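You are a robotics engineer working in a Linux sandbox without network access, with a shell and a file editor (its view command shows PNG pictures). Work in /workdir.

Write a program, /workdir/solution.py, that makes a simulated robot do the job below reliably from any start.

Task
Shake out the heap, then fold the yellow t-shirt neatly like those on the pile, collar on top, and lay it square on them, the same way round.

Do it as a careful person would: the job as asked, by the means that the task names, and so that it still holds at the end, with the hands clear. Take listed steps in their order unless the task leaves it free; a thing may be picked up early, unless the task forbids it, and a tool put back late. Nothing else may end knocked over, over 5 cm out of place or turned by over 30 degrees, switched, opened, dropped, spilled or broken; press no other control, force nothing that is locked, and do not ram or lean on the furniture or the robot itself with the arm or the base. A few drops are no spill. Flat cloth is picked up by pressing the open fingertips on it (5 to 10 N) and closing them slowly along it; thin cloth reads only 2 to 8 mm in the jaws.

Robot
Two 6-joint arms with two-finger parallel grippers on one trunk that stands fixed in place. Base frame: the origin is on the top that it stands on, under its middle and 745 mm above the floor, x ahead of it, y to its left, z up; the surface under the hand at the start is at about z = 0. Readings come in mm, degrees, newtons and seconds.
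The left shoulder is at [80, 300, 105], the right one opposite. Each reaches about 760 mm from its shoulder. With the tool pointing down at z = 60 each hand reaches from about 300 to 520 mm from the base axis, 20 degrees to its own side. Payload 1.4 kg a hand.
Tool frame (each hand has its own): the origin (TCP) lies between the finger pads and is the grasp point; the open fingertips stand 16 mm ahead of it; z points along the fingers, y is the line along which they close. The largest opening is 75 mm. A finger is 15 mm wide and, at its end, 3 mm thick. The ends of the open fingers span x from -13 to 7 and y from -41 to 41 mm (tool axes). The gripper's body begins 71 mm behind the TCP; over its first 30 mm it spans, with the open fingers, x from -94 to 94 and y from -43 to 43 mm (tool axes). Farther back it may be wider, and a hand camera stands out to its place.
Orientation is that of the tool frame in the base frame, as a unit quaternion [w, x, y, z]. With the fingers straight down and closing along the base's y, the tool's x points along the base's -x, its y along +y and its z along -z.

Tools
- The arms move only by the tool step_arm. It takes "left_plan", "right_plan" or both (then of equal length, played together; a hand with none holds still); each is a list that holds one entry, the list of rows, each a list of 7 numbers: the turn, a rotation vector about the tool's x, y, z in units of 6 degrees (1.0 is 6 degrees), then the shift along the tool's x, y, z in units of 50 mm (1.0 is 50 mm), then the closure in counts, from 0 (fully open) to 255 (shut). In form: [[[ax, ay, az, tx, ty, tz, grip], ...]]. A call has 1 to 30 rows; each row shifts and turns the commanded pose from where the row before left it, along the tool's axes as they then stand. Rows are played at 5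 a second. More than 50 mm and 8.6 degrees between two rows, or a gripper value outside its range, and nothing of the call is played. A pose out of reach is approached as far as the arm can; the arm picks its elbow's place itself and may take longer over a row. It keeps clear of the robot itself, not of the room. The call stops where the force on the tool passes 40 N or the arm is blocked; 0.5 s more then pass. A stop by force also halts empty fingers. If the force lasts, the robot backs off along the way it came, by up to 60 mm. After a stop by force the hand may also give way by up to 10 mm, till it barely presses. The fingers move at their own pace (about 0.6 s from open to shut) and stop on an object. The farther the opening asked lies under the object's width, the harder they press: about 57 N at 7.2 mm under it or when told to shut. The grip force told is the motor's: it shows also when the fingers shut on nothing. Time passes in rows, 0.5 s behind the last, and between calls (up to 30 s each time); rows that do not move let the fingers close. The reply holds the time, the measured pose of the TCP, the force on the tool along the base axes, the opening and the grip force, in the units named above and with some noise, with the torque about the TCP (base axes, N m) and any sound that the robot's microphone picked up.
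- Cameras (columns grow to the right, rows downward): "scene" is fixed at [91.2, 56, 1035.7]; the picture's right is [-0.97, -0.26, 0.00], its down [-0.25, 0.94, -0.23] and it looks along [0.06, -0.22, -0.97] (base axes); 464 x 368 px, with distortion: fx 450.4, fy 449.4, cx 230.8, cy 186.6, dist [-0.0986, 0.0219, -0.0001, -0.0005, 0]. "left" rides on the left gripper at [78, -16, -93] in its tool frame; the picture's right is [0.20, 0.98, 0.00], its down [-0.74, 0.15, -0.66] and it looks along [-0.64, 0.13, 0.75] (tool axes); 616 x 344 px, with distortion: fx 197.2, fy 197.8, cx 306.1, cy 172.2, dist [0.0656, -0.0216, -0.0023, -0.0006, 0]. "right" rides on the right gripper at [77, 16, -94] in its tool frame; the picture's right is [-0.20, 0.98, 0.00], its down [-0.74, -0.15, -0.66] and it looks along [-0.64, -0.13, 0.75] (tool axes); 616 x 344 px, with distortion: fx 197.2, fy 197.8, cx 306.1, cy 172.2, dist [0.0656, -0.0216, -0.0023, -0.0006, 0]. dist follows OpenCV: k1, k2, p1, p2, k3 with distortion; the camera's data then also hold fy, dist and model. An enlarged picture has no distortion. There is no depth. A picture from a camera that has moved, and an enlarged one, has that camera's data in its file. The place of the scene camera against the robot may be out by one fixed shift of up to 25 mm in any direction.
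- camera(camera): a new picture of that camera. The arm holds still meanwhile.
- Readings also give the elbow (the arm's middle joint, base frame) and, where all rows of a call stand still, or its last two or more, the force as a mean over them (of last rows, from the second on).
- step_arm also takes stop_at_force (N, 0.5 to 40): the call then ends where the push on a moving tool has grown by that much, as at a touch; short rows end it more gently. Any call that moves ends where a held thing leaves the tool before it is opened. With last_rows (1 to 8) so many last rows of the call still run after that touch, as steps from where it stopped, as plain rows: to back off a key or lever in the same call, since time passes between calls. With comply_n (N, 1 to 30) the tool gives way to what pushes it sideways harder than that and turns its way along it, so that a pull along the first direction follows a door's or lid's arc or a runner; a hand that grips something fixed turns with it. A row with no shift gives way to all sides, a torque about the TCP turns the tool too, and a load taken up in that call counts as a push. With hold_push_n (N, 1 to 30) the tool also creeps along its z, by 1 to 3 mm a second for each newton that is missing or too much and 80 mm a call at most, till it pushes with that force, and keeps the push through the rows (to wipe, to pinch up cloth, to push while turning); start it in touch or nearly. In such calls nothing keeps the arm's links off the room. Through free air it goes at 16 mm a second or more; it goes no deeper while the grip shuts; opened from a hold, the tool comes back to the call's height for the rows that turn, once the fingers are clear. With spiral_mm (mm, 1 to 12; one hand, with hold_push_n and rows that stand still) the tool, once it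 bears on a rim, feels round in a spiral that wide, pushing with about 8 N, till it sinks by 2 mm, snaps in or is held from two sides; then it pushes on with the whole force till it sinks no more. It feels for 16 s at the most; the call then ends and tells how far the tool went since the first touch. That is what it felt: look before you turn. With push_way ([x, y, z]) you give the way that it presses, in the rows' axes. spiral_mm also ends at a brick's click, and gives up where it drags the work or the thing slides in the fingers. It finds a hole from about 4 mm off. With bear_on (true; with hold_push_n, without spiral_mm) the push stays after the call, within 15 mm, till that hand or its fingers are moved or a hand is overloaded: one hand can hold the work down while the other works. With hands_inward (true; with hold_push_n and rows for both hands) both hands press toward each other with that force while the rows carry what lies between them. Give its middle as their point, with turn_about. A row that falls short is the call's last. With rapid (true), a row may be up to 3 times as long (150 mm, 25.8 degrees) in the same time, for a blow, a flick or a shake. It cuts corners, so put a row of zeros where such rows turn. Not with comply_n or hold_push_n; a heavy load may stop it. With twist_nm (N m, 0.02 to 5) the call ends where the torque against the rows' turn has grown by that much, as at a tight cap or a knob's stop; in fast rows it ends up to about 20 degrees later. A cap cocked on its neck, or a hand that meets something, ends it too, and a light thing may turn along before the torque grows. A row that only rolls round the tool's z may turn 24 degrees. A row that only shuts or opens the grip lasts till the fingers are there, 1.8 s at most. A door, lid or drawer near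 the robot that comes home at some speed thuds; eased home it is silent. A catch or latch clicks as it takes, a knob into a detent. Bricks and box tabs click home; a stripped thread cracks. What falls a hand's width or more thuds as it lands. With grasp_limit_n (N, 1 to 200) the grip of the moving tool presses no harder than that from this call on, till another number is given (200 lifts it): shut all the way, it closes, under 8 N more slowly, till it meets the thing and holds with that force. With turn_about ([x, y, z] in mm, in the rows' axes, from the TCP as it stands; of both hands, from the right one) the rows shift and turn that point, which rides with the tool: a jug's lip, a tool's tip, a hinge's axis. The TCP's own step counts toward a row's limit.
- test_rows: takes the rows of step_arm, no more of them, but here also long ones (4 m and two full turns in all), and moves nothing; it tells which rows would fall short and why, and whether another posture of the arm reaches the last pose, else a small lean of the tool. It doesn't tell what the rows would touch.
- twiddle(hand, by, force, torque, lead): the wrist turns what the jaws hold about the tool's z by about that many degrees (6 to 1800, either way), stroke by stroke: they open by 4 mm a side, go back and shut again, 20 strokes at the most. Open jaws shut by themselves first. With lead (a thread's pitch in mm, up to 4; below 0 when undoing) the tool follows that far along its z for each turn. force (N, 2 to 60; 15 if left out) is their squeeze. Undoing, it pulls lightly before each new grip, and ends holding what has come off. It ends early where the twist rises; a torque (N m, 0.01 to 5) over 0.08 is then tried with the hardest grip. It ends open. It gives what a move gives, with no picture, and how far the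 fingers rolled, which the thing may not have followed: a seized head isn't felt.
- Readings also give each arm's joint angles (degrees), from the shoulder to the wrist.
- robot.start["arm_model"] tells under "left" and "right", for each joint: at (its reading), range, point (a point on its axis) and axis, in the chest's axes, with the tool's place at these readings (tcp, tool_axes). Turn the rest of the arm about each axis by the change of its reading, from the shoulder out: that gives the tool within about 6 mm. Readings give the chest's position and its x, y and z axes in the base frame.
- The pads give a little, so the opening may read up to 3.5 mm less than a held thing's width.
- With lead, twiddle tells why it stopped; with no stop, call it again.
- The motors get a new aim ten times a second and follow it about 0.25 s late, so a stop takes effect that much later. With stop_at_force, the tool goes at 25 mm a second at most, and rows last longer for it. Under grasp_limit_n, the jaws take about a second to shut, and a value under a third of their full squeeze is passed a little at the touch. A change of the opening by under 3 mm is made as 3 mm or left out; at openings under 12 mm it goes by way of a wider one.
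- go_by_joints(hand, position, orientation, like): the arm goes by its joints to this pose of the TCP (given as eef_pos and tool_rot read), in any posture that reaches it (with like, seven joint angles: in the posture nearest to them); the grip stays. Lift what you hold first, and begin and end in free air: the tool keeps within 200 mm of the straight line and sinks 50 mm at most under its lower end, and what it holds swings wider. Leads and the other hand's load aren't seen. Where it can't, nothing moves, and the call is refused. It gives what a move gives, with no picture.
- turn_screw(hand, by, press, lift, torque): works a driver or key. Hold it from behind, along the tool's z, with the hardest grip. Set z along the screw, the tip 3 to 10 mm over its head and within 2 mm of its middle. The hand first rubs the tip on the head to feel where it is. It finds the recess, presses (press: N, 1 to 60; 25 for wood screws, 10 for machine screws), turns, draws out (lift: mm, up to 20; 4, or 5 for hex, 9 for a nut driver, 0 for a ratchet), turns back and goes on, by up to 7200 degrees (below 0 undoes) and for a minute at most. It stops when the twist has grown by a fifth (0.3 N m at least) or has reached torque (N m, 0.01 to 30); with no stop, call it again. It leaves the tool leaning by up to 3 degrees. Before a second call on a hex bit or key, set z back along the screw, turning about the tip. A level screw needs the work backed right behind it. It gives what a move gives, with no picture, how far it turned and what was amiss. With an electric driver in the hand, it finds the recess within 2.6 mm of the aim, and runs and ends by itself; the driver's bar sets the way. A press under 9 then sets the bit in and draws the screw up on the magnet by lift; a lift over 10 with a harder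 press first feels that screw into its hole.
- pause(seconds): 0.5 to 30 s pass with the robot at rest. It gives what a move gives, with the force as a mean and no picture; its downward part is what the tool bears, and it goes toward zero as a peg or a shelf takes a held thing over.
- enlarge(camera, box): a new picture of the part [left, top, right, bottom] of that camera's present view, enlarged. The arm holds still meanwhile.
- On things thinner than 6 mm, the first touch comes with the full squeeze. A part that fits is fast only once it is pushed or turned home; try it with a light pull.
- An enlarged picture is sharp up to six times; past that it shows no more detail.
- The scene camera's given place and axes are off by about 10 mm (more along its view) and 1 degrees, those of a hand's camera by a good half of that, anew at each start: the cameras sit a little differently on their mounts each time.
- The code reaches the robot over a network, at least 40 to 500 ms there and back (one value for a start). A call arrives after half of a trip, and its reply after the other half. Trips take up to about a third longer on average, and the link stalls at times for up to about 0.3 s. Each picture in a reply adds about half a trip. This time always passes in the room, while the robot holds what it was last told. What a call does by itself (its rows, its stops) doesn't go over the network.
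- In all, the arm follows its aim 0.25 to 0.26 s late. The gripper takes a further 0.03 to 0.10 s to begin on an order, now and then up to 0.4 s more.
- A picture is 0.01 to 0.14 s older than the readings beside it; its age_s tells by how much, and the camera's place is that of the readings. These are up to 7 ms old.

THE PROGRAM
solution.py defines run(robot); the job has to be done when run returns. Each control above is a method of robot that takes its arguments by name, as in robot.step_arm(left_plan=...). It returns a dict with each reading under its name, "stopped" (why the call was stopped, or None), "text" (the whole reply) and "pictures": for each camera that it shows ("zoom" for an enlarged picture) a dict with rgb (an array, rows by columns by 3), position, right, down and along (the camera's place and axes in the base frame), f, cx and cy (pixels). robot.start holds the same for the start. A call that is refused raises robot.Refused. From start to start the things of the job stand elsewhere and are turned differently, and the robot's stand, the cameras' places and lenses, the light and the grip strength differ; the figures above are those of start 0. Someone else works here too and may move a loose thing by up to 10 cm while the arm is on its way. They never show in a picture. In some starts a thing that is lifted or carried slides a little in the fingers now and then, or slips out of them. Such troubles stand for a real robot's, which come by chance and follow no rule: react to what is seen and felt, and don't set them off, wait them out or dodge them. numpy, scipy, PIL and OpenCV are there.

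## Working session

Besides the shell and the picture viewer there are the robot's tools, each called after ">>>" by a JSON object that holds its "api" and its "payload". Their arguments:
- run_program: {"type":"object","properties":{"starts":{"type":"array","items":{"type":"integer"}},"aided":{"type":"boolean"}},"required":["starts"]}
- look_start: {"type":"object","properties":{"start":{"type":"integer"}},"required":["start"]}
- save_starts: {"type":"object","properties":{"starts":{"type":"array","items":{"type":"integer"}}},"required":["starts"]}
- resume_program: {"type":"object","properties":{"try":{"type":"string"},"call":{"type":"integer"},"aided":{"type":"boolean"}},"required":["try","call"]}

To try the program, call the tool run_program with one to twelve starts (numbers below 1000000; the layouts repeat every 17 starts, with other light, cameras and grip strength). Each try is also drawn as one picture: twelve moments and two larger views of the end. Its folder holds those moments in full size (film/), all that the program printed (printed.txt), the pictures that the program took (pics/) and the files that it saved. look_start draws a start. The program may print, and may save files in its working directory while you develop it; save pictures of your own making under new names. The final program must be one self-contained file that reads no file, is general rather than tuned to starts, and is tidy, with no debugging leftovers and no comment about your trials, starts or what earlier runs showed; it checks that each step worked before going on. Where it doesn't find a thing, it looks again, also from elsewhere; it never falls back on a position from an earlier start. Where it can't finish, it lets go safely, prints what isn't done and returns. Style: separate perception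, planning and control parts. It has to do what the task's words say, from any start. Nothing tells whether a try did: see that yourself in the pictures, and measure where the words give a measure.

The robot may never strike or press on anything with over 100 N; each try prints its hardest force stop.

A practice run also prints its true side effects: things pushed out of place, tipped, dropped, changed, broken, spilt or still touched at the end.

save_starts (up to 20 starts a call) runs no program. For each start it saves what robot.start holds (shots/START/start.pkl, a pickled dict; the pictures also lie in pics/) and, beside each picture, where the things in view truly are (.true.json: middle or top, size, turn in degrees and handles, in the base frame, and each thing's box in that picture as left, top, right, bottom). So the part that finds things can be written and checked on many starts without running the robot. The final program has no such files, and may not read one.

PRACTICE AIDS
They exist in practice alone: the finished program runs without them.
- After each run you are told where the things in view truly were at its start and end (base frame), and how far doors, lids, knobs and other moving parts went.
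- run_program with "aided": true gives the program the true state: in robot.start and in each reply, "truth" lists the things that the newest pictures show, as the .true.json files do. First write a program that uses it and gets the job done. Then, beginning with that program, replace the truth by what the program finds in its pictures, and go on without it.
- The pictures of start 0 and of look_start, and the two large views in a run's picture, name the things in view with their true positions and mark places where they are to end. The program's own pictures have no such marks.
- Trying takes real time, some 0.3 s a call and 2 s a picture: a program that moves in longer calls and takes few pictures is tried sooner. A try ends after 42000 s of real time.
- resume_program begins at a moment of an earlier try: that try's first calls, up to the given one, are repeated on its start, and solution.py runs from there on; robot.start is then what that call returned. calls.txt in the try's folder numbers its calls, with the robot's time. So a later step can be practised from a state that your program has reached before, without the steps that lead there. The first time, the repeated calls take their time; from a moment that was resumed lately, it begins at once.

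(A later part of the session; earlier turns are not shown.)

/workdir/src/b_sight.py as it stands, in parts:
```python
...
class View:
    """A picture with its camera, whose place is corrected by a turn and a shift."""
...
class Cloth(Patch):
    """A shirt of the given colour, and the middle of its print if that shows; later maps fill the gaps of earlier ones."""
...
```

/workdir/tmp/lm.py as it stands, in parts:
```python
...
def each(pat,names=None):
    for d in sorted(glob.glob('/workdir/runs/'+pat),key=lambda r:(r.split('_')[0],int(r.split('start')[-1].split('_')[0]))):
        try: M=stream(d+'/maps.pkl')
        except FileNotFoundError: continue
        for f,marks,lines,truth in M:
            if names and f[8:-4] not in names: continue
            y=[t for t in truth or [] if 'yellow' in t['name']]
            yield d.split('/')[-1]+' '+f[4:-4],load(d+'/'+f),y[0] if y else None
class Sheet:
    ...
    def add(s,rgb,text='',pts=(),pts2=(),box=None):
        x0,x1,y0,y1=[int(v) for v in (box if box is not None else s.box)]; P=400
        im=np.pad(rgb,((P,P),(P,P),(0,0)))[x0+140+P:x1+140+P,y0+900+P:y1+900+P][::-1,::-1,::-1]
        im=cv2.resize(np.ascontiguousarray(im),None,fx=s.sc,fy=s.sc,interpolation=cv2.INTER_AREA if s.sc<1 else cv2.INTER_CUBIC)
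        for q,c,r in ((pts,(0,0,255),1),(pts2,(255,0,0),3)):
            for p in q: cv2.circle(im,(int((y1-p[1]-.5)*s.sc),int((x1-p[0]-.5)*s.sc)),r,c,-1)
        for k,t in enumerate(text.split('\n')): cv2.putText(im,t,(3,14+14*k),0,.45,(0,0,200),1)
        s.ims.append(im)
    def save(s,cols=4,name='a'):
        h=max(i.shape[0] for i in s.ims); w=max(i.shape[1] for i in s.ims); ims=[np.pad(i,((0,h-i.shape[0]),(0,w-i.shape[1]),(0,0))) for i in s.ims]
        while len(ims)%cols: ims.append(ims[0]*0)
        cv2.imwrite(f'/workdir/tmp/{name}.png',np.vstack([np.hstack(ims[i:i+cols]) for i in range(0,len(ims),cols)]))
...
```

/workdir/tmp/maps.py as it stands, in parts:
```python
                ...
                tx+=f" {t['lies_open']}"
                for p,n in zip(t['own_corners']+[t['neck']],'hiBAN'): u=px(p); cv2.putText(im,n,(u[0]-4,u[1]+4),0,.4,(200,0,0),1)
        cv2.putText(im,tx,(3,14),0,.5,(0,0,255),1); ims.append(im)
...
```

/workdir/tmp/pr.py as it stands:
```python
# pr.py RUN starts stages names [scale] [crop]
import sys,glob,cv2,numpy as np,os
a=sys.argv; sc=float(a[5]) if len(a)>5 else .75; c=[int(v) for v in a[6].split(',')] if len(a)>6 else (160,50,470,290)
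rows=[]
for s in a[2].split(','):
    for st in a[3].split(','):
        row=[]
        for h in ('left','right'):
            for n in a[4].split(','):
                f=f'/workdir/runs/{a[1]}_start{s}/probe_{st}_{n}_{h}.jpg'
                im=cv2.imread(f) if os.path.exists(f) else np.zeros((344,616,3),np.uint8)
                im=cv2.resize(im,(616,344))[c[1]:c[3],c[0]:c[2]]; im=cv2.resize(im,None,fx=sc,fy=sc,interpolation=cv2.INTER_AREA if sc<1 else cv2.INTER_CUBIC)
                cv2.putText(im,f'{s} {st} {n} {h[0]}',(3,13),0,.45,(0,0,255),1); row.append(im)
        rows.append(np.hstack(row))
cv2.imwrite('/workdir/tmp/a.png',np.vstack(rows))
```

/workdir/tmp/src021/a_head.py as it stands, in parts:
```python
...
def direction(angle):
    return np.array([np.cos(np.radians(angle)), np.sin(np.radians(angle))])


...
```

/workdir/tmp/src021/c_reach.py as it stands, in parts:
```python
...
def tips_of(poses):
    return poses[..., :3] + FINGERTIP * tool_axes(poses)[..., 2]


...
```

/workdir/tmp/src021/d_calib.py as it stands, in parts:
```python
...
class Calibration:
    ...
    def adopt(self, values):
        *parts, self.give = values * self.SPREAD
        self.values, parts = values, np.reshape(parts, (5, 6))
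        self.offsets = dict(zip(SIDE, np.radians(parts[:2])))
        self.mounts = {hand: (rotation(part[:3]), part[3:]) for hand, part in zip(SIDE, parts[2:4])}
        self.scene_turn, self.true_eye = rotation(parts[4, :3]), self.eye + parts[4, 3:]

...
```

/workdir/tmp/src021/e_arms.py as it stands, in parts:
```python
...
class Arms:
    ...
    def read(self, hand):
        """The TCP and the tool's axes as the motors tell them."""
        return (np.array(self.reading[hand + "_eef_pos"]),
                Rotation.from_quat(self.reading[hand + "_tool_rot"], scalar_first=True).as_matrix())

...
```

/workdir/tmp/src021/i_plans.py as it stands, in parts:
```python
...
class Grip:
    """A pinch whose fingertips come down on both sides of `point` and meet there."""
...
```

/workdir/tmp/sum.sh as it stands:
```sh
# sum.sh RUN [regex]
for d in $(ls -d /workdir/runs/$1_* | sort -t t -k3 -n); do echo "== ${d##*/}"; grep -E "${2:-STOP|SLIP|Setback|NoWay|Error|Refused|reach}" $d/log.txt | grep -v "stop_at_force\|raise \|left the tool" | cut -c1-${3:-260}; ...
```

>>> {"api": "run_program", "payload": {"starts": [0,1,2,5,12,13,3,4,6,7,10,16], "aided": true}}

```text
start 0: the program ran to its end; ended at 460 s after 313 calls; force stops 0; side effects: none; picture: runs/021_start0/film.png
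truly, at the start (base frame, mm): yellow t-shirt middle [237.0, -42.0, 28.0], its own corners (two of the hem, then the upper outer ends) [[299.0, -62.0, 2.0], [273.0, 26.0, 2.0], [243.0, 54.0, 1.0], [279.0, -126.0, 1.0]], the middle of its top edge [137.0, -19.0, 2.0], 21% lying open; folded pink t-shirt middle [345.0, -627.0, 39.0], turned 105.0 degrees; folded green t-shirt middle [335.0, -640.0, 18.0], turned 102.0 degrees; shirt board middle [341.0, -633.0, 4.0], turned 103.0 degrees
truly, at the end (base frame, mm): yellow t-shirt middle [372.0, -618.0, 64.0], its own corners (two of the hem, then the upper outer ends) [[276.0, -675.0, 70.0], [261.0, -605.0, 56.0], [355.0, -653.0, 59.0], [361.0, -598.0, 66.0]], the middle of its top edge [276.0, -638.0, 60.0], 26% lying open; folded pink t-shirt middle [353.0, -616.0, 39.0], turned 105.0 degrees; folded green t-shirt middle [343.0, -629.0, 18.0], turned 102.0 degrees; shirt board middle [349.0, -622.0, 4.0], turned 103.0 degrees

start 1: the program ran to its end; ended at 401 s after 316 calls; force stops 0; side effects: none; picture: runs/021_start1/film.png
truly, at the start (base frame, mm): yellow t-shirt middle [217.0, -106.0, 28.0], its own corners (two of the hem, then the upper outer ends) [[277.0, -133.0, 2.0], [261.0, -42.0, 2.0], [234.0, -11.0, 1.0], [250.0, -194.0, 1.0]], the middle of its top edge [121.0, -72.0, 2.0], 21% lying open; folded pink t-shirt middle [385.0, -597.0, 39.0], turned 109.0 degrees; folded green t-shirt middle [376.0, -607.0, 18.0], turned 106.0 degrees; shirt board middle [382.0, -603.0, 4.0], turned 108.0 degrees
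truly, at the end (base frame, mm): yellow t-shirt middle [440.0, -586.0, 66.0], its own corners (two of the hem, then the upper outer ends) [[329.0, -639.0, 58.0], [455.0, -558.0, 51.0], [423.0, -577.0, 64.0], [409.0, -554.0, 51.0]], the middle of its top edge [317.0, -597.0, 51.0], 27% lying open; folded pink t-shirt middle [399.0, -579.0, 39.0], turned 108.0 degrees; folded green t-shirt middle [390.0, -589.0, 18.0], turned 106.0 degrees; shirt board middle [395.0, -585.0, 4.0], turned 107.0 degrees

start 2: the program ran to its end; ended at 173 s after 117 calls; force stops 0; side effects: none; picture: runs/021_start2/film.png
truly, at the start (base frame, mm): yellow t-shirt middle [227.0, -41.0, 28.0], its own corners (two of the hem, then the upper outer ends) [[288.0, -63.0, 2.0], [266.0, 26.0, 2.0], [237.0, 55.0, 1.0], [265.0, -126.0, 1.0]], the middle of its top edge [128.0, -13.0, 2.0], 21% lying open; folded pink t-shirt middle [316.0, -535.0, 39.0], turned 67.0 degrees; folded green t-shirt middle [307.0, -540.0, 18.0], turned 65.0 degrees; shirt board middle [310.0, -538.0, 4.0], turned 66.0 degrees
truly, at the end (base frame, mm): yellow t-shirt middle [454.0, 141.0, -1.0], its own corners (two of the hem, then the upper outer ends) [[450.0, 230.0, 26.0], [182.0, 151.0, 7.0], [509.0, 204.0, 26.0], [558.0, 10.0, -115.0]], the middle of its top edge [586.0, 177.0, -41.0], 38% lying open; folded pink t-shirt middle [316.0, -535.0, 39.0], turned 67.0 degrees; shirt board middle [310.0, -538.0, 4.0], turned 66.0 degrees

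start 5: the program ran to its end; ended at 420 s after 296 calls; force stops 0; side effects: none; picture: runs/021_start5/film.png
truly, at the start (base frame, mm): yellow t-shirt middle [187.0, 80.0, 28.0], its own corners (two of the hem, then the upper outer ends) [[245.0, 50.0, 2.0], [234.0, 142.0, 2.0], [209.0, 174.0, 1.0], [214.0, -9.0, 1.0]], the middle of its top edge [93.0, 120.0, 2.0], 21% lying open; folded pink t-shirt middle [309.0, -489.0, 39.0], turned 89.0 degrees; folded green t-shirt middle [299.0, -491.0, 18.0], turned 86.0 degrees; shirt board middle [303.0, -493.0, 4.0], turned 88.0 degrees
truly, at the end (base frame, mm): yellow t-shirt middle [322.0, -475.0, 62.0], its own corners (two of the hem, then the upper outer ends) [[218.0, -497.0, 65.0], [234.0, -418.0, 61.0], [279.0, -482.0, 61.0], [307.0, -439.0, 64.0]], the middle of its top edge [227.0, -475.0, 57.0], 28% lying open; folded pink t-shirt middle [311.0, -473.0, 39.0], turned 89.0 degrees; folded green t-shirt middle [301.0, -478.0, 18.0], turned 86.0 degrees; shirt board middle [305.0, -480.0, 4.0], turned 88.0 degrees

start 12: the program ran to its end; ended at 494 s after 326 calls; force stops 0; side effects: none; picture: runs/021_start12/film.png
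truly, at the start (base frame, mm): yellow t-shirt middle [169.0, 35.0, 28.0], its own corners (two of the hem, then the upper outer ends) [[227.0, 5.0, 2.0], [216.0, 96.0, 2.0], [192.0, 129.0, 1.0], [196.0, -54.0, 1.0]], the middle of its top edge [75.0, 75.0, 2.0], 20% lying open; folded pink t-shirt middle [333.0, -559.0, 39.0], turned 84.0 degrees; folded green t-shirt middle [323.0, -557.0, 18.0], turned 81.0 degrees; shirt board middle [327.0, -563.0, 4.0], turned 83.0 degrees
truly, at the end (base frame, mm): yellow t-shirt middle [370.0, -568.0, 63.0], its own corners (two of the hem, then the upper outer ends) [[286.0, -545.0, 64.0], [250.0, -491.0, 63.0], [451.0, -493.0, 47.0], [362.0, -550.0, 67.0]], the middle of its top edge [332.0, -550.0, 66.0], 27% lying open; folded pink t-shirt middle [310.0, -562.0, 39.0], turned 89.0 degrees; folded green t-shirt middle [324.0, -559.0, 18.0], turned 81.0 degrees; shirt board middle [328.0, -566.0, 4.0], turned 82.0 degrees

start 13: the program ran to its end; ended at 288 s after 177 calls; force stops 0; side effects: none; picture: runs/021_start13/film.png
truly, at the start (base frame, mm): yellow t-shirt middle [180.0, -20.0, 28.0], its own corners (two of the hem, then the upper outer ends) [[241.0, -44.0, 2.0], [222.0, 46.0, 2.0], [194.0, 76.0, 1.0], [216.0, -106.0, 1.0]], the middle of its top edge [83.0, 10.0, 2.0], 20% lying open; folded pink t-shirt middle [403.0, -598.0, 39.0], turned 60.0 degrees; folded green t-shirt middle [395.0, -601.0, 18.0], turned 58.0 degrees; shirt board middle [396.0, -599.0, 4.0], turned 59.0 degrees
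truly, at the end (base frame, mm): yellow t-shirt middle [286.0, -99.0, 14.0], its own corners (two of the hem, then the upper outer ends) [[405.0, -124.0, 2.0], [355.0, -101.0, 22.0], [214.0, 124.0, 16.0], [294.0, -240.0, 1.0]], the middle of its top edge [406.0, -26.0, 6.0], 37% lying open; folded pink t-shirt middle [403.0, -598.0, 39.0], turned 60.0 degrees; folded green t-shirt middle [395.0, -601.0, 18.0], turned 58.0 degrees; shirt board middle [396.0, -599.0, 4.0], turned 59.0 degrees

start 3: the program ran to its end; ended at 6 s after 9 calls; force stops 0; side effects: none; picture: runs/021_start3/film.png
truly, at the start (base frame, mm): yellow t-shirt middle [270.0, 39.0, 28.0], its own corners (two of the hem, then the upper outer ends) [[205.0, 37.0, 2.0], [259.0, -38.0, 2.0], [296.0, -54.0, 1.0], [203.0, 104.0, 1.0]], the middle of its top edge [372.0, 50.0, 2.0], 20% lying open; folded pink t-shirt middle [94.0, 536.0, 39.0], turned -92.0 degrees; folded green t-shirt middle [104.0, 537.0, 18.0], turned -95.0 degrees; shirt board middle [100.0, 540.0, 4.0], turned -93.0 degrees
truly, at the end (base frame, mm): yellow t-shirt middle [270.0, 39.0, 28.0], its own corners (two of the hem, then the upper outer ends) [[205.0, 37.0, 2.0], [259.0, -38.0, 2.0], [296.0, -54.0, 1.0], [203.0, 104.0, 1.0]], the middle of its top edge [372.0, 50.0, 2.0], 20% lying open; folded pink t-shirt middle [94.0, 536.0, 39.0], turned -92.0 degrees; folded green t-shirt middle [104.0, 537.0, 18.0], turned -95.0 degrees; shirt board middle [100.0, 540.0, 4.0], turned -93.0 degrees

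start 4: the program ran to its end; ended at 7 s after 9 calls; force stops 0; side effects: none; picture: runs/021_start4/film.png
truly, at the start (base frame, mm): yellow t-shirt middle [233.0, 14.0, 28.0], its own corners (two of the hem, then the upper outer ends) [[169.0, 4.0, 2.0], [231.0, -64.0, 2.0], [270.0, -76.0, 1.0], [159.0, 70.0, 1.0]], the middle of its top edge [333.0, 36.0, 2.0], 21% lying open; folded pink t-shirt middle [76.0, 579.0, 39.0], turned -92.0 degrees; folded green t-shirt middle [86.0, 580.0, 18.0], turned -95.0 degrees; shirt board middle [81.0, 583.0, 4.0], turned -93.0 degrees
truly, at the end (base frame, mm): yellow t-shirt middle [233.0, 14.0, 28.0], its own corners (two of the hem, then the upper outer ends) [[169.0, 4.0, 2.0], [231.0, -64.0, 2.0], [270.0, -76.0, 1.0], [159.0, 70.0, 1.0]], the middle of its top edge [333.0, 36.0, 2.0], 21% lying open; folded pink t-shirt middle [76.0, 579.0, 39.0], turned -92.0 degrees; folded green t-shirt middle [86.0, 580.0, 18.0], turned -95.0 degrees

start 6: the program ran to its end; ended at 365 s after 320 calls; force stops 0; side effects: none; picture: runs/021_start6/film.png
truly, at the start (base frame, mm): yellow t-shirt middle [320.0, 35.0, 28.0], its own corners (two of the hem, then the upper outer ends) [[264.0, 70.0, 2.0], [267.0, -22.0, 2.0], [288.0, -57.0, 1.0], [301.0, 126.0, 1.0]], the middle of its top edge [410.0, -14.0, 2.0], 20% lying open; folded pink t-shirt middle [183.0, 564.0, 39.0], turned -59.0 degrees; folded green t-shirt middle [188.0, 569.0, 18.0], turned -61.0 degrees; shirt board middle [185.0, 571.0, 4.0], turned -60.0 degrees
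truly, at the end (base frame, mm): yellow t-shirt middle [150.0, 543.0, 51.0], its own corners (two of the hem, then the upper outer ends) [[25.0, 519.0, 19.0], [150.0, 462.0, 38.0], [165.0, 586.0, 53.0], [207.0, 579.0, 77.0]], the middle of its top edge [294.0, 600.0, 71.0], 33% lying open; folded pink t-shirt middle [195.0, 584.0, 39.0], turned -68.0 degrees; folded green t-shirt middle [203.0, 592.0, 18.0], turned -71.0 degrees; shirt board middle [198.0, 591.0, 4.0], turned -69.0 degrees

start 7: the program ran to its end; ended at 271 s after 247 calls; force stops 0; side effects: none; picture: runs/021_start7/film.png
truly, at the start (base frame, mm): yellow t-shirt middle [325.0, 90.0, 28.0], its own corners (two of the hem, then the upper outer ends) [[260.0, 91.0, 2.0], [309.0, 14.0, 2.0], [346.0, -5.0, 1.0], [262.0, 158.0, 1.0]], the middle of its top edge [427.0, 94.0, 2.0], 21% lying open; folded pink t-shirt middle [172.0, 663.0, 39.0], turned -69.0 degrees; folded green t-shirt middle [181.0, 672.0, 18.0], turned -72.0 degrees; shirt board middle [175.0, 670.0, 4.0], turned -70.0 degrees
truly, at the end (base frame, mm): yellow t-shirt middle [309.0, -115.0, 14.0], its own corners (two of the hem, then the upper outer ends) [[326.0, -190.0, 9.0], [370.0, -199.0, 27.0], [273.0, -129.0, 18.0], [360.0, -155.0, 6.0]], the middle of its top edge [342.0, -224.0, 2.0], 27% lying open; folded pink t-shirt middle [172.0, 663.0, 39.0], turned -69.0 degrees; folded green t-shirt middle [181.0, 672.0, 18.0], turned -72.0 degrees; shirt board middle [175.0, 670.0, 4.0], turned -70.0 degrees

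start 10: the program ran to its end; ended at 8 s after 9 calls; force stops 0; side effects: none; picture: runs/021_start10/film.png
truly, at the start (base frame, mm): yellow t-shirt middle [233.0, 32.0, 28.0], its own corners (two of the hem, then the upper outer ends) [[170.0, 49.0, 2.0], [199.0, -38.0, 2.0], [230.0, -65.0, 1.0], [188.0, 114.0, 1.0]], the middle of its top edge [333.0, 12.0, 2.0], 20% lying open; folded pink t-shirt middle [96.0, 604.0, 39.0], turned -92.0 degrees; folded green t-shirt middle [106.0, 605.0, 18.0], turned -94.0 degrees; shirt board middle [101.0, 608.0, 4.0], turned -93.0 degrees
truly, at the end (base frame, mm): yellow t-shirt middle [233.0, 32.0, 28.0], its own corners (two of the hem, then the upper outer ends) [[170.0, 49.0, 2.0], [199.0, -38.0, 2.0], [230.0, -65.0, 1.0], [188.0, 114.0, 1.0]], the middle of its top edge [333.0, 12.0, 2.0], 20% lying open; folded pink t-shirt middle [96.0, 604.0, 39.0], turned -92.0 degrees; folded green t-shirt middle [106.0, 605.0, 18.0], turned -94.0 degrees

start 16: the program ran to its end; ended at 7 s after 9 calls; force stops 0; side effects: none; picture: runs/021_start16/film.png
truly, at the start (base frame, mm): yellow t-shirt middle [342.0, 52.0, 28.0], its own corners (two of the hem, then the upper outer ends) [[277.0, 62.0, 2.0], [316.0, -21.0, 2.0], [350.0, -44.0, 1.0], [288.0, 128.0, 1.0]], the middle of its top edge [443.0, 44.0, 2.0], 20% lying open; folded green t-shirt middle [159.0, 575.0, 18.0], turned -98.0 degrees; shirt board middle [154.0, 582.0, 4.0], turned -97.0 degrees
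truly, at the end (base frame, mm): yellow t-shirt middle [342.0, 52.0, 28.0], its own corners (two of the hem, then the upper outer ends) [[277.0, 62.0, 2.0], [316.0, -21.0, 2.0], [350.0, -44.0, 1.0], [288.0, 128.0, 1.0]], the middle of its top edge [443.0, 44.0, 2.0], 20% lying open; folded pink t-shirt middle [149.0, 578.0, 39.0], turned -96.0 degrees; folded green t-shirt middle [159.0, 575.0, 18.0], turned -98.0 degrees; shirt board middle [154.0, 582.0, 4.0], turned -97.0 degrees
```

```bash
cd /workdir; bash tmp/sum.sh 021 "STOP|Setback|NoWay|Error|Refused|reach|Missed|one by" 200; tail -22 runs/021_start3/log.txt | cut -c1-220
```

```text
== 021_start0
== 021_start1
142 step_arm real=1045 t=190.8 left_plan=12 right_plan=12 rapid=True | l [213.0, 183.0, 99.7] F=[-1, 1, 0] gap=36.5 | r [199.9, -173.1, 96.6] F=[1, -3, 0] gap=35.8 TEXT right hand out of reach, approa
== 021_start2
== 021_start3
a_head.Setback: the pile is nowhere to be seen
== 021_start4
a_head.Setback: the pile is nowhere to be seen
== 021_start5
== 021_start6
== 021_start7
a_head.NoWay: there is no place where both hands reach the pile
== 021_start10
a_head.Setback: the pile is nowhere to be seen
== 021_start12
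== 021_start13
# Missed the fingers did not catch the cloth
# Missed the fingers did not catch the cloth
# Missed the fingers did not catch the cloth
a_head.Missed: the fingers did not catch the cloth
== 021_start16
a_head.Setback: the pile is nowhere to be seen
4 step_arm real=9 t=3.9 left_plan=1 right_plan=1 rapid=True | l [360.7, 310.3, 149.8] F=[0, 1, -1] gap=74.9 | r [360.1, -308.9, 149.6] F=[0, -1, -1] gap=74.9
5 camera real=10 t=None camera=left TRUE own=[[205, 37, 2], [259, -38, 2], [296, -54, 1], [203, 104, 1]] neck=[372, 50, 2] open=0.2 top=73.0
6 camera real=11 t=None camera=right TRUE own=[[205, 37, 2], [259, -38, 2], [296, -54, 1], [203, 104, 1]] neck=[372, 50, 2] open=0.2 top=73.0
# spotted {'left': (0.0, None), 'right': (0.0, None)}
7 step_arm real=15 t=5.9 left_plan=4 right_plan=4 rapid=True | l [378.5, 280.9, 148.8] F=[-2, 0, -1] gap=74.9 | r [379.1, -280.1, 148.7] F=[0, 1, 0] gap=74.9
8 camera real=16 t=None camera=left TRUE own=[[205, 37, 2], [259, -38, 2], [296, -54, 1], [203, 104, 1]] neck=[372, 50, 2] open=0.2 top=73.0
9 camera real=18 t=None camera=right TRUE own=[[205, 37, 2], [259, -38, 2], [296, -54, 1], [203, 104, 1]] neck=[372, 50, 2] open=0.2 top=73.0
# spotted {'left': (0.0, None), 'right': (0.0, None)}
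# Traceback (most recent call last):
  File "/workdir/src/dev.py", line 52, in run
    try: fn(r)
         ~~^^^
  File "solution.py", line 16, in run
    J.prepare(); g=J.cell.open_side
    ~~~~~~~~~^^
  File "/workdir/src/j_job.py", line 19, in prepare
    self.pile_hand, glimpsed = self.station.spot_pile()
                               ~~~~~~~~~~~~~~~~~~~~~~^^
  File "/workdir/src/f_station.py", line 107, in spot_pile
    raise Setback("the pile is nowhere to be seen")
a_head.Setback: the pile is nowhere to be seen
```

```bash
cd /workdir && python tmp/maps.py 021_start0,021_start1,021_start5,021_start12 hem,side,tuck,half,laid 7 0.36 100 640 -440 320
```

```text
(no output)
```

View /workdir/tmp/a.png

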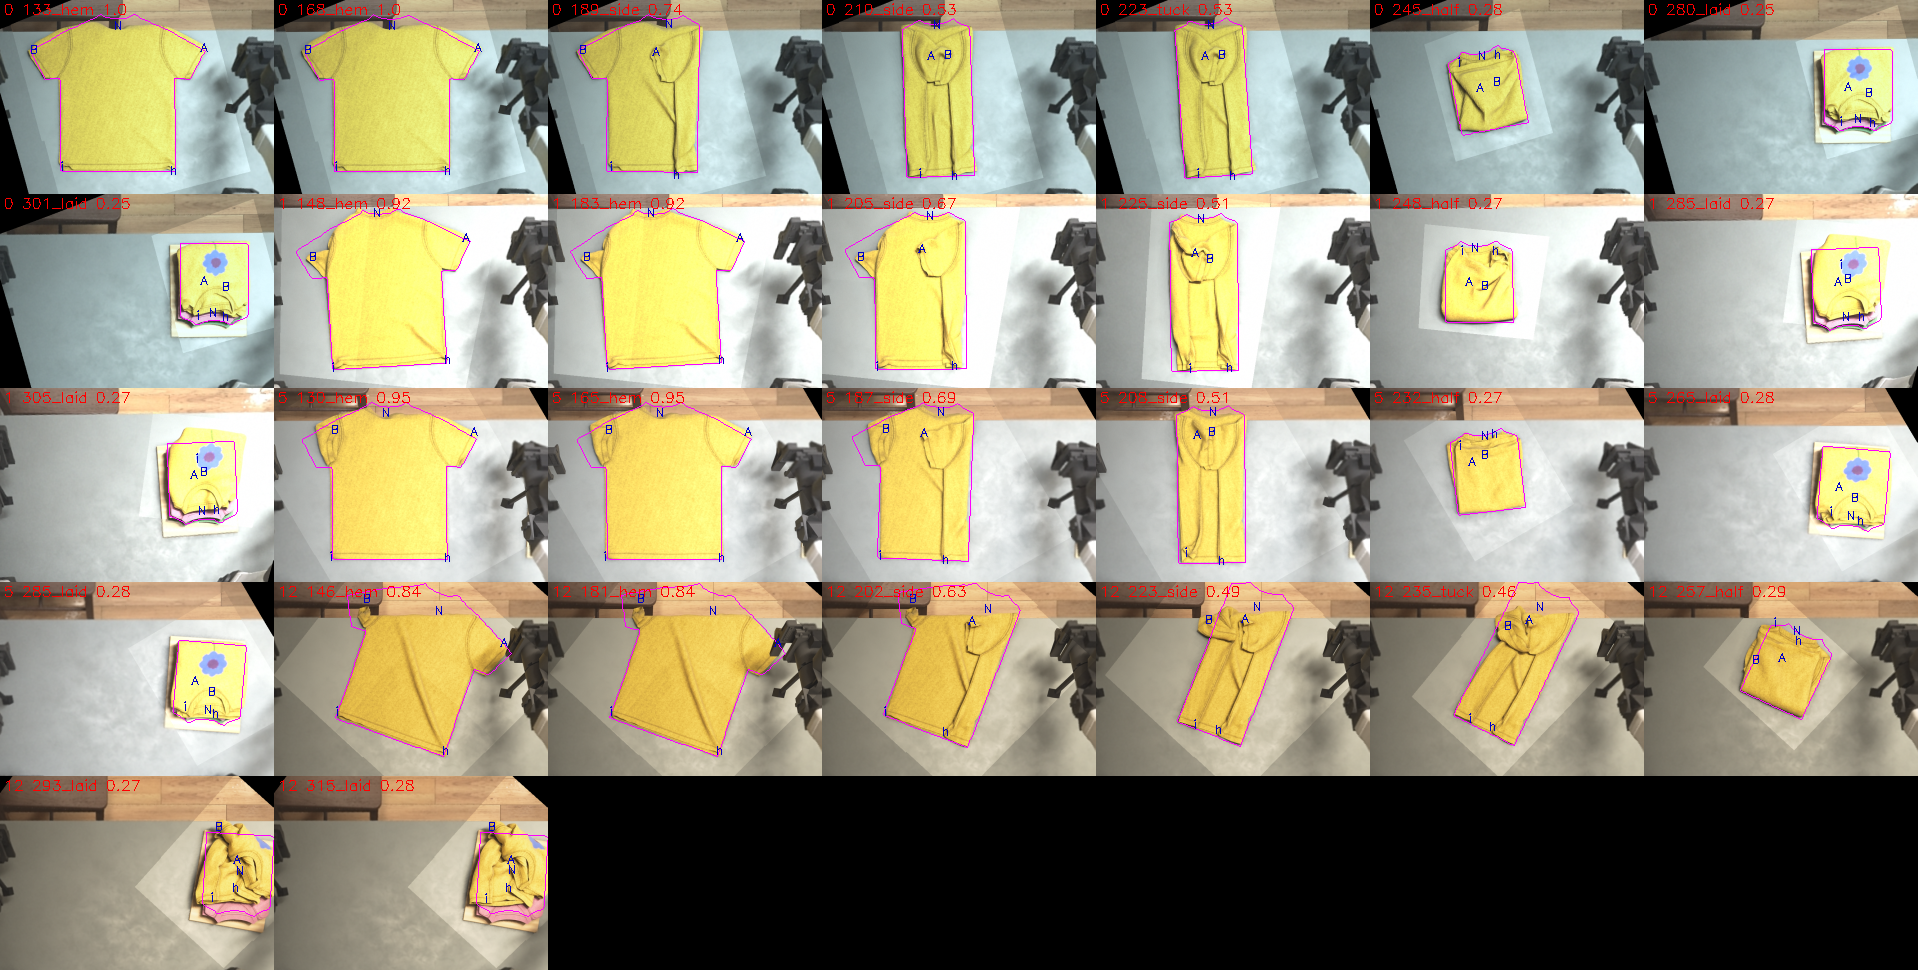

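```bash
cd /workdir && python tmp/maps.py 021_start2,021_start13,021_start12 cuff,p1,hem,side 7 0.36 100 640 -380 380; bash tmp/sum.sh 021 "^# (pinched|opened|located|span)" 100 | grep -v "located cuff" | sed 's/# //; s/pinched //; s/Scoop/S/; s/located //' | awk '/^==/{printf "\n%s\n",$0;next} /^(hem|side|half|tuck)/{print " =>",$1,$(NF-1);next} {printf "%s; ",$0}' | sed 's/  */ /g; s/left/L/g; s/right/R/g' | cut -c1-330
```

```text
== 021_start0
L Grip 42 lag -1.2 gap 3.2 [-7.7 -3.6 6. ]; R Grip 42 lag -5.1 gap 1.7 [-5.1 2.1 2.5]; span 412.69244762075454; opened 34 []; L S 32 lag -1.1 gap 1.7 [-0.7 0.7 -1. ]; R S 32 lag 8.8 gap 1.7 [ 9.4 -2.7 -2. ]; span 317.16606714568627; opened 20 []; => hem 0.8
 => hem 0.79
R S 37 lag 6.5 gap 2.3 [ 3.5 -6.8 -2.4]; L S 35 lag 12.8 gap 2.6 [ 1. -13.6 5.2]; opened 48 []; => side 0.83
L S 37 lag 5.0 gap 1.7 [-7.2 5.5 -2.8]; R S 32 lag 8.1 gap 2.0 [10.5 8.7 4.4]; opened 48 []; => side 0.96
L S 31 lag 9.8 gap 2.0 [ 0. -10. 3.8]; opened 48 []; => tuck 0.92
L S 38 lag 2.3 gap 2.0 [ -1.2 -12.8 4.5]; R S 38 lag -7.7 gap 3.8 [7.5 8.7 4.5]; opened 48 []; => half 0.91
L S 51 lag 0.9 gap 6.4 [ 2.4 -5.1 1.4]; R S 51 lag 1.8 gap 3.8 [ 2.2 -0.5 1.5]; opened 48 []; 
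== 021_start1
L Grip 42 lag -5.1 gap 3.0 [-3.8 -6.1 5.3]; R Grip 42 lag -3.0 gap 2.2 [-2. 3.2 2.5]; span 420.3102154405137; opened 48 []; L S 32 lag -2.5 gap 2.4 [-2. -2.1 -1.5]; R S 32 lag 13.6 gap 0.0 [14.3 -4.1 -1.2]; R S 32 lag 15.1 gap 1.6 [10. 1.1 -1.5]; span 319.00660058817203; opened 34 []; => hem 0.84
 => hem 0.87
R S 37 lag 2.3 gap 2.2 [ 4.5 -2.1 -3.4]; L S 35 lag 5.5 gap 3.5 [ 1.9 -5.8 3.4]; opened 48 []; => side 0.74
L S 37 lag 1.0 gap 2.6 [-0.9 1. -3.6]; R S 33 lag 8.9 gap 2.7 [4.5 9.7 4.5]; opened 48 []; => side 0.91
L S 38 lag -1.0 gap 1.8 [ 1.2 -6.3 3.8]; R S 38 lag -1.1 gap 3.5 [1.1 4.9 5.7]; opened 48 []; => half 0.8
L S 51 lag 5.7 gap 4.0 [ 6.1 -7.7 1.1]; R S 51 lag 2.9 gap 3.5 [3.1 0. 1.2]; opened 48 []; 
== 021_start2
L Grip 42 lag -6.4 gap 2.7 [-6.8 -5. 3. ]; R Grip 42 lag 0.4 gap 1.9 [3.2 7.8 2.5]; span 429.7534551408694; opened 34 []; L S 32 lag 2.7 gap 3.2 [ 3.2 -2.6 0.4]; R S 32 lag 11.5 gap 1.3 [12.2 -2.6 -0.7]; span 320.08058142538465; opened 20 ['R']; => hem 0.25

== 021_start3

== 021_start4

== 021_start5
L Grip 42 lag 2.7 gap 2.6 [-8.1 2.2 4.9]; R Grip 42 lag -5.5 gap 2.3 [-3.6 5.9 6.5]; span 423.4218897010068; opened 48 []; L S 32 lag 2.8 gap 2.3 [ 3.2 -1.1 -1.7]; R S 32 lag 12.1 gap 1.6 [12.8 -3.6 -2.2]; span 322.0330864465475; opened 34 []; => hem 0.74
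 => hem 0.73
R S 37 lag 4.6 gap 2.0 [ 9. -4.7 -2.4]; L S 35 lag 8.9 gap 2.3 [-0.3 -9.4 4.1]; opened 48 []; => side 0.8
L S 37 lag 0.2 gap 3.3 [-3.5 0.1 -2. ]; R S 32 lag 8.4 gap 2.2 [11.3 8.7 7.4]; opened 48 []; => side 0.93
L S 38 lag 0.2 gap 3.5 [ -0. -13.5 8.5]; R S 38 lag -9.0 gap 3.4 [9.2 9.1 5. ]; opened 48 []; => half 0.93
L S 51 lag 3.1 gap 6.3 [ 4.1 -6.2 0.7]; R S 51 lag 3.7 gap 4.8 [ 3.9 1. -0.1]; opened 48 []; 
== 021_start6
L Grip 42 lag -7.0 gap 2.0 [9. 0.6 2.7]; R Grip 42 lag -5.7 gap 3.2 [-2.6 6. 1.8]; span 469.0141199421409; opened 48 []; L S 32 lag 3.1 gap 3.5 [ 2.7 5.2 -0.8]; R S 32 lag 4.6 gap 2.0 [4.6 3.4 0.1]; span 309.5885726658992; opened 20 []; => hem 0.74
 => hem 0.76
L S 33 lag 3.4 gap 1.7 [-4.3 7. -0.7]; R Grip 42 lag 4.6 gap 2.6 [15.1 12.2 -0.5]; span 370.3512306474931; opened 48 []; => sidehang 0.56
R S 37 lag 13.8 gap 1.7 [14.3 5.7 -1.5]; L S 37 lag 2.9 gap 2.3 [ 3. 6.4 -3.6]; opened 48 []; => side 0.75
L S 31 lag 2.2 gap 2.0 [-2.5 10.4 -0.7]; opened 48 []; => tuck 0.73
L S 38 lag 3.2 gap 2.3 [9.9 3.6 1.6]; R S 38 lag 7.5 gap 3.2 [5.2 8. 1.3]; opened 48 []; => half 0.84
R S 51 lag -5.0 gap 4.1 [9.5 4.9 0.4]; L S 51 lag 10.3 gap 4.3 [ 3. -11. 6.3]; opened 48 []; 
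== 021_start7
L Grip 42 lag -10.6 gap 2.3 [11.3 -5.5 4.2]; R Grip 42 lag -12.2 gap 2.1 [ 2.7 12.8 2.6]; span 450.7201579366408; opened 48 []; L S 32 lag 7.6 gap 2.1 [ 7.9 3. -3.3]; R S 32 lag 5.2 gap 2.1 [ 5.6 1.9 -1. ]; span 313.2161577782144; opened 34 []; => hem 0.89
 => hem 0.8
L S 33 lag -4.7 gap 2.5 [ 5. -1.7 -0.7]; R Grip 42 lag 3.8 gap 2.8 [15.2 10.6 0.9]; span 386.2583682803971; opened 48 []; => sidehang 0.79
R S 37 lag 12.7 gap 3.7 [13.2 6. -1.8]; L S 33 lag 6.0 gap 2.3 [ 6.1 3.1 -3.6]; opened 48 []; => side 0.84
L S 38 lag -2.8 gap 1.8 [13.5 -3.4 0.9]; R S 38 lag 11.5 gap 2.5 [ 9.4 11.7 6.5]; opened 48 []; => half 0.99

== 021_start10

== 021_start12
L Grip 42 lag 1.0 gap 2.6 [-5.1 0.4 4.4]; R Grip 42 lag -2.8 gap 2.0 [-4.1 -1.4 3.9]; span 425.24909952538013; opened 48 []; L S 32 lag 7.6 gap 1.5 [ 7.8 -5.5 0.9]; R S 32 lag 10.3 gap 2.0 [10.8 -2.7 -1.4]; span 322.5487091982465; opened 20 ['L']; => hem 0.69
 => hem 0.68
R S 37 lag 0.4 gap 2.2 [ 5.7 -2.4 2.4]; L S 37 lag 3.1 gap 2.6 [-0.7 -3.4 1.2]; opened 48 []; => side 0.69
R S 37 lag 7.8 gap 2.0 [5.9 6.6 2.7]; L S 34 lag -1.4 gap 2.4 [ 9.3 -5.2 5.3]; opened 48 []; => side 0.75
L S 31 lag -1.9 gap 2.2 [10.6 -6.2 1. ]; opened 48 []; => tuck 0.69
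L S 38 lag -2.5 gap 3.5 [ 0. -6. 3.7]; R S 38 lag -0.1 gap 3.3 [2.4 4.7 4.6]; opened 48 []; => half 0.74
L S 51 lag 11.0 gap 6.2 [ 8. -10.4 2.7]; R S 51 lag 3.5 gap 5.7 [ 3. -2.7 -1.8]; opened 48 []; 
== 021_start13
L Grip 42 lag 3.3 gap 2.3 [-10. 1. 7.5]; R Grip 42 lag 0.1 gap 0.9 [1.9 5.3 5.6]; R Grip 42 lag -8.8 gap 5.8 [-14.4 17.8 5. ]; span 272.85558363438554; opened 48 []; L S 32 lag 14.5 gap 0.0 [15.8 -1.7 -1. ]; R S 32 lag 25.9 gap 0.0 [27.8 -9.9 -1.7]; L S 32 lag 20.6 gap 0.0 [16.6 -8.6 -1.7]; R S 32 lag 21.2 gap 0.0 [16.5 -2.1 -1.
L S 32 lag 13.0 gap 0.0 [14.1 -1.6 -0.8]; R S 32 lag 26.9 gap 0.0 [ 28.9 -10.6 -1.5]; L S 32 lag 23.0 gap 0.0 [19. -7.8 -1.9]; R S 32 lag 19.9 gap 0.0 [15.3 -2.8 -1.8]; opened 48 ['L', 'R']; => hem 0.32
L S 32 lag 17.8 gap 0.0 [19.3 -1.5 -1.4]; R S 32 lag 26.2 gap 0.0 [ 28.1 -10.2 -1.3]; L S 32 lag 18.1 gap 0.0 [13.7 -9.2 -1.2]; R S 32 lag 20.4 gap 0.0 [15.7 -2.8 -1.6]; opened 48 ['L', 'R']; => hem 0.32
L S 32 lag 15.9 gap 0.0 [17.4 -2.8 -1.3]; R S 32 lag 25.0 gap 0.0 [ 26.8 -10.1 -1.5]; L S 32 lag 18.8 gap 0.0 [14.6 -8.4 -2.2]; R S 32 lag 20.7 gap 0.0 [16. -2.9 -1.5]; opened 48 ['L', 'R']; 
== 021_start16
```

View /workdir/tmp/a.png

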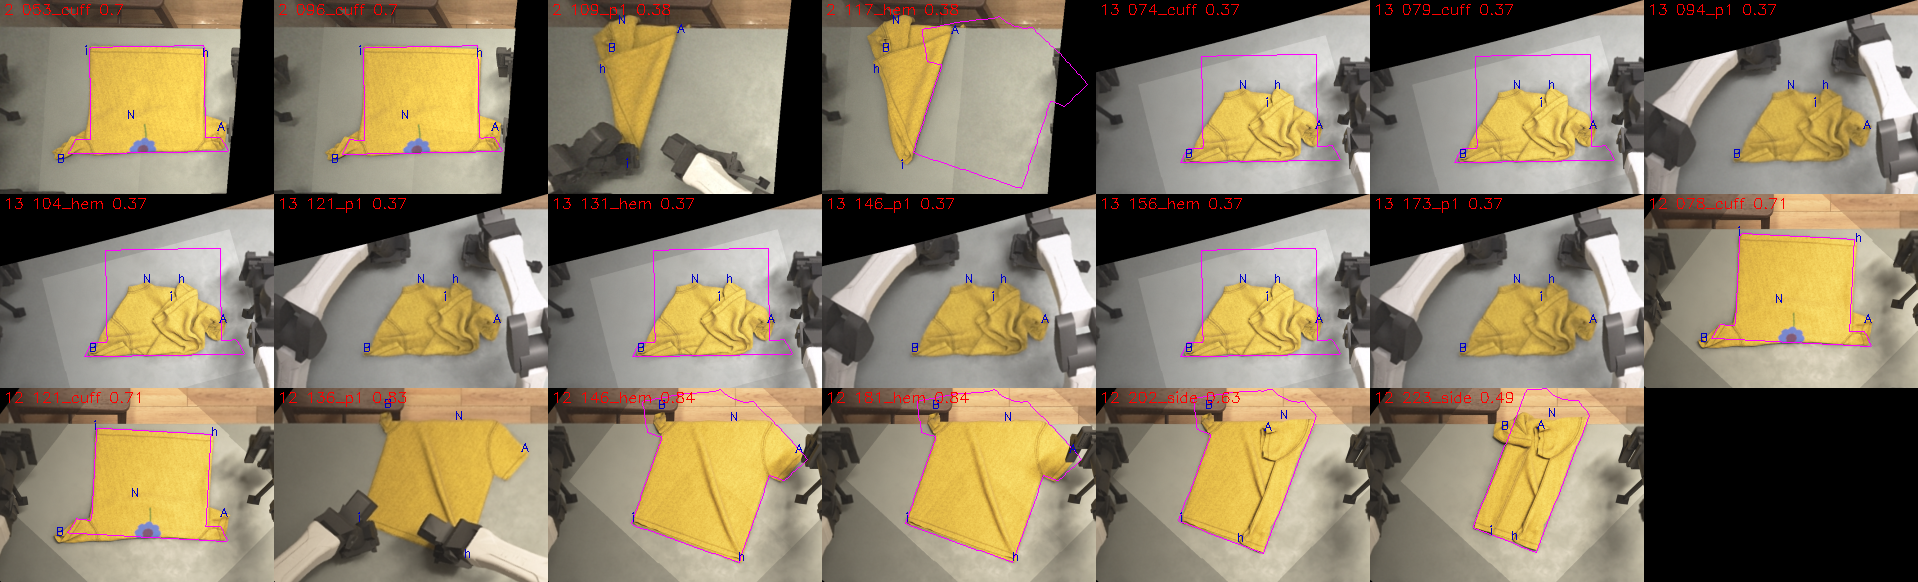

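```bash
cd /workdir
cat > tmp/e21.py <<'EOF'
from lm import *
import re
run=sys.argv[1]; S=Sheet(1.25)
for n,t,y in each(run+'_*',['half']):
    L=open('/workdir/runs/'+n.split()[0]+'/log.txt').read(); k=int(n.split()[1][:3]); L=L[L.index(f'\n{k} '):]
    m=re.search(r'# take (\{.*?\})',L); pts=[]
    if m:
        from c_reach import *
        for h,p in eval(m.group(1),{'array':np.array}).items(): q=tips_of(p)[:2]; pts+=[q+a*direction(p[3]) for a in (-6,0,6)]
    c=Cloth([t]).centre; S.add(t.rgb,n,pts2=[p[:2] for p in y['own_corners'][:2]],pts=pts,box=(c[0]-150,c[0]+150,c[1]-150,c[1]+150))
S.save(4)
EOF
python tmp/e21.py 021; cp tmp/a.png tmp/b.png; python tmp/maps.py 021_start6,021_start7 hem,side,tuck,half,laid,p5 7 0.36 100 640 -380 380
```

```text
(no output)
```

View /workdir/tmp/b.png

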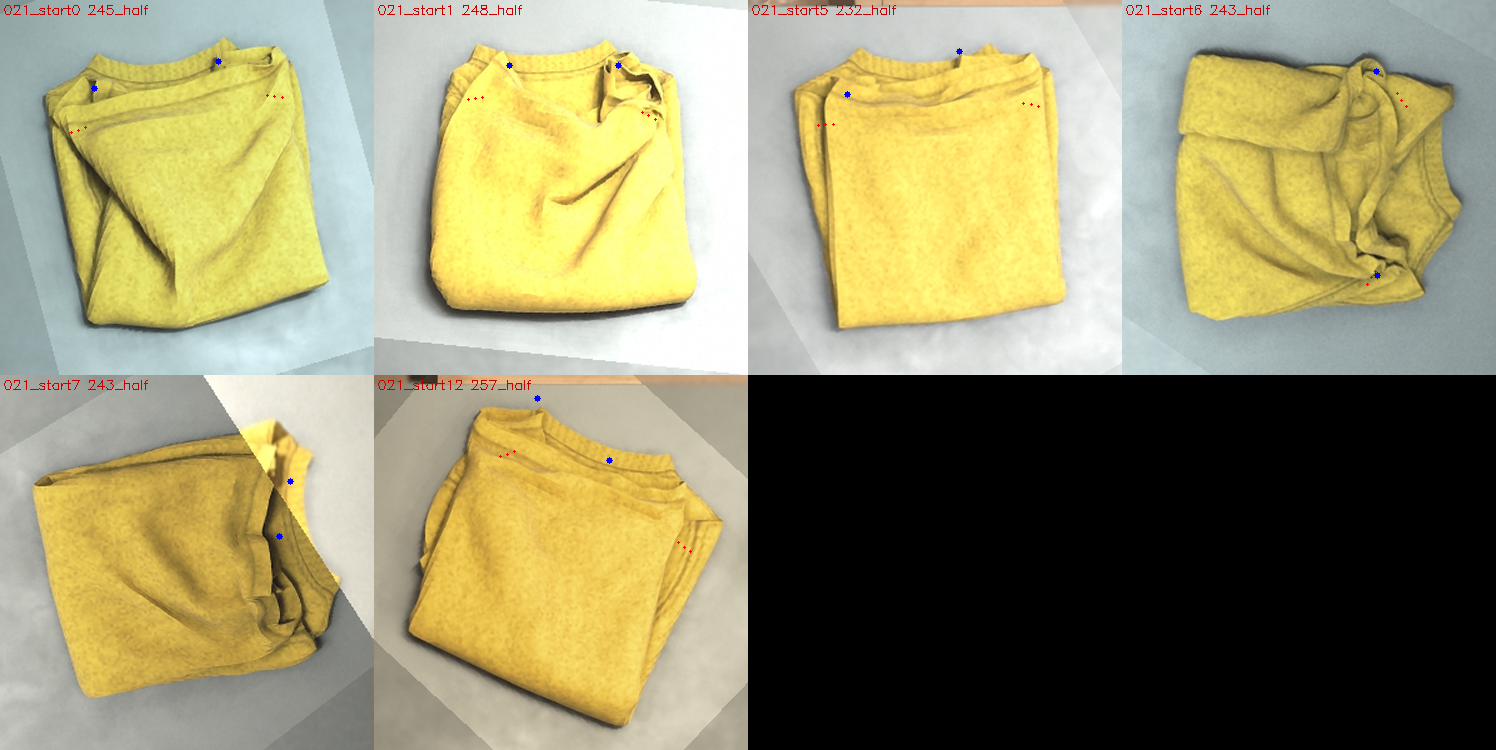

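View /workdir/tmp/a.png

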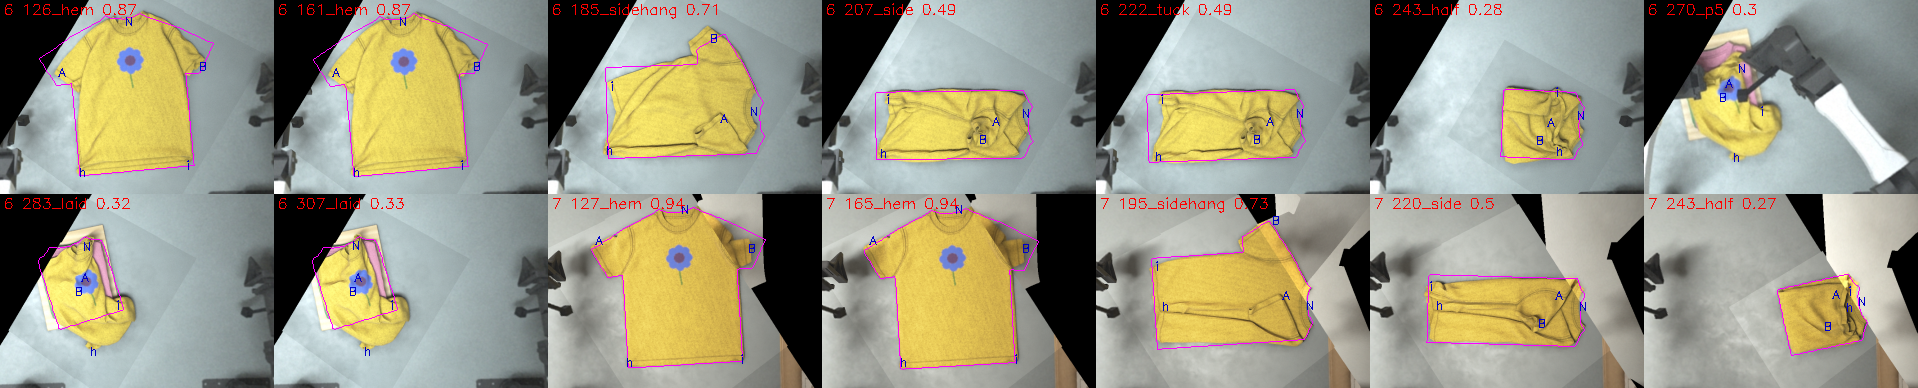

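```bash
cd /workdir
python tmp/pr.py 021 0,1,5,7 4 pinched,held,opened 0.9; cp tmp/a.png tmp/b.png; cat > tmp/e22.py <<'EOF'
from lm import *
import re
from c_reach import *
run=sys.argv[1]; S=Sheet(1.3); last=None
for n,t,y in each(run+'_*',['side','tuck','half']):
    if n.endswith('half') and last:
        n,t,y=last; last=None
        L=open('/workdir/runs/'+n.split()[0]+'/log.txt').read(); k=int(n.split()[1][:3]); L=L[L.index(f'\n{k} '):]
        m=re.search(r'# take (\{.*?\})',L); pts=[]
        for h,p in eval(m.group(1),{'array':np.array}).items(): q=tips_of(p)[:2]; pts+=[q+a*direction(p[3]) for a in (-6,0,6)]
        c=np.mean(pts,0); S.add(t.rgb,n+'\n'+' '.join(a[0]+b for a,b in re.findall(r'pinched (\w+).*?gap (\S+)',L[:L.index('# opened')])),pts2=[p[:2] for p in y['own_corners'][:2]],pts=pts,box=(c[0]-120,c[0]+120,c[1]-120,c[1]+120))
    elif not n.endswith('half'): last=n,t,y
S.save(6)
EOF
python tmp/e22.py 021
```

```text
(no output)
```

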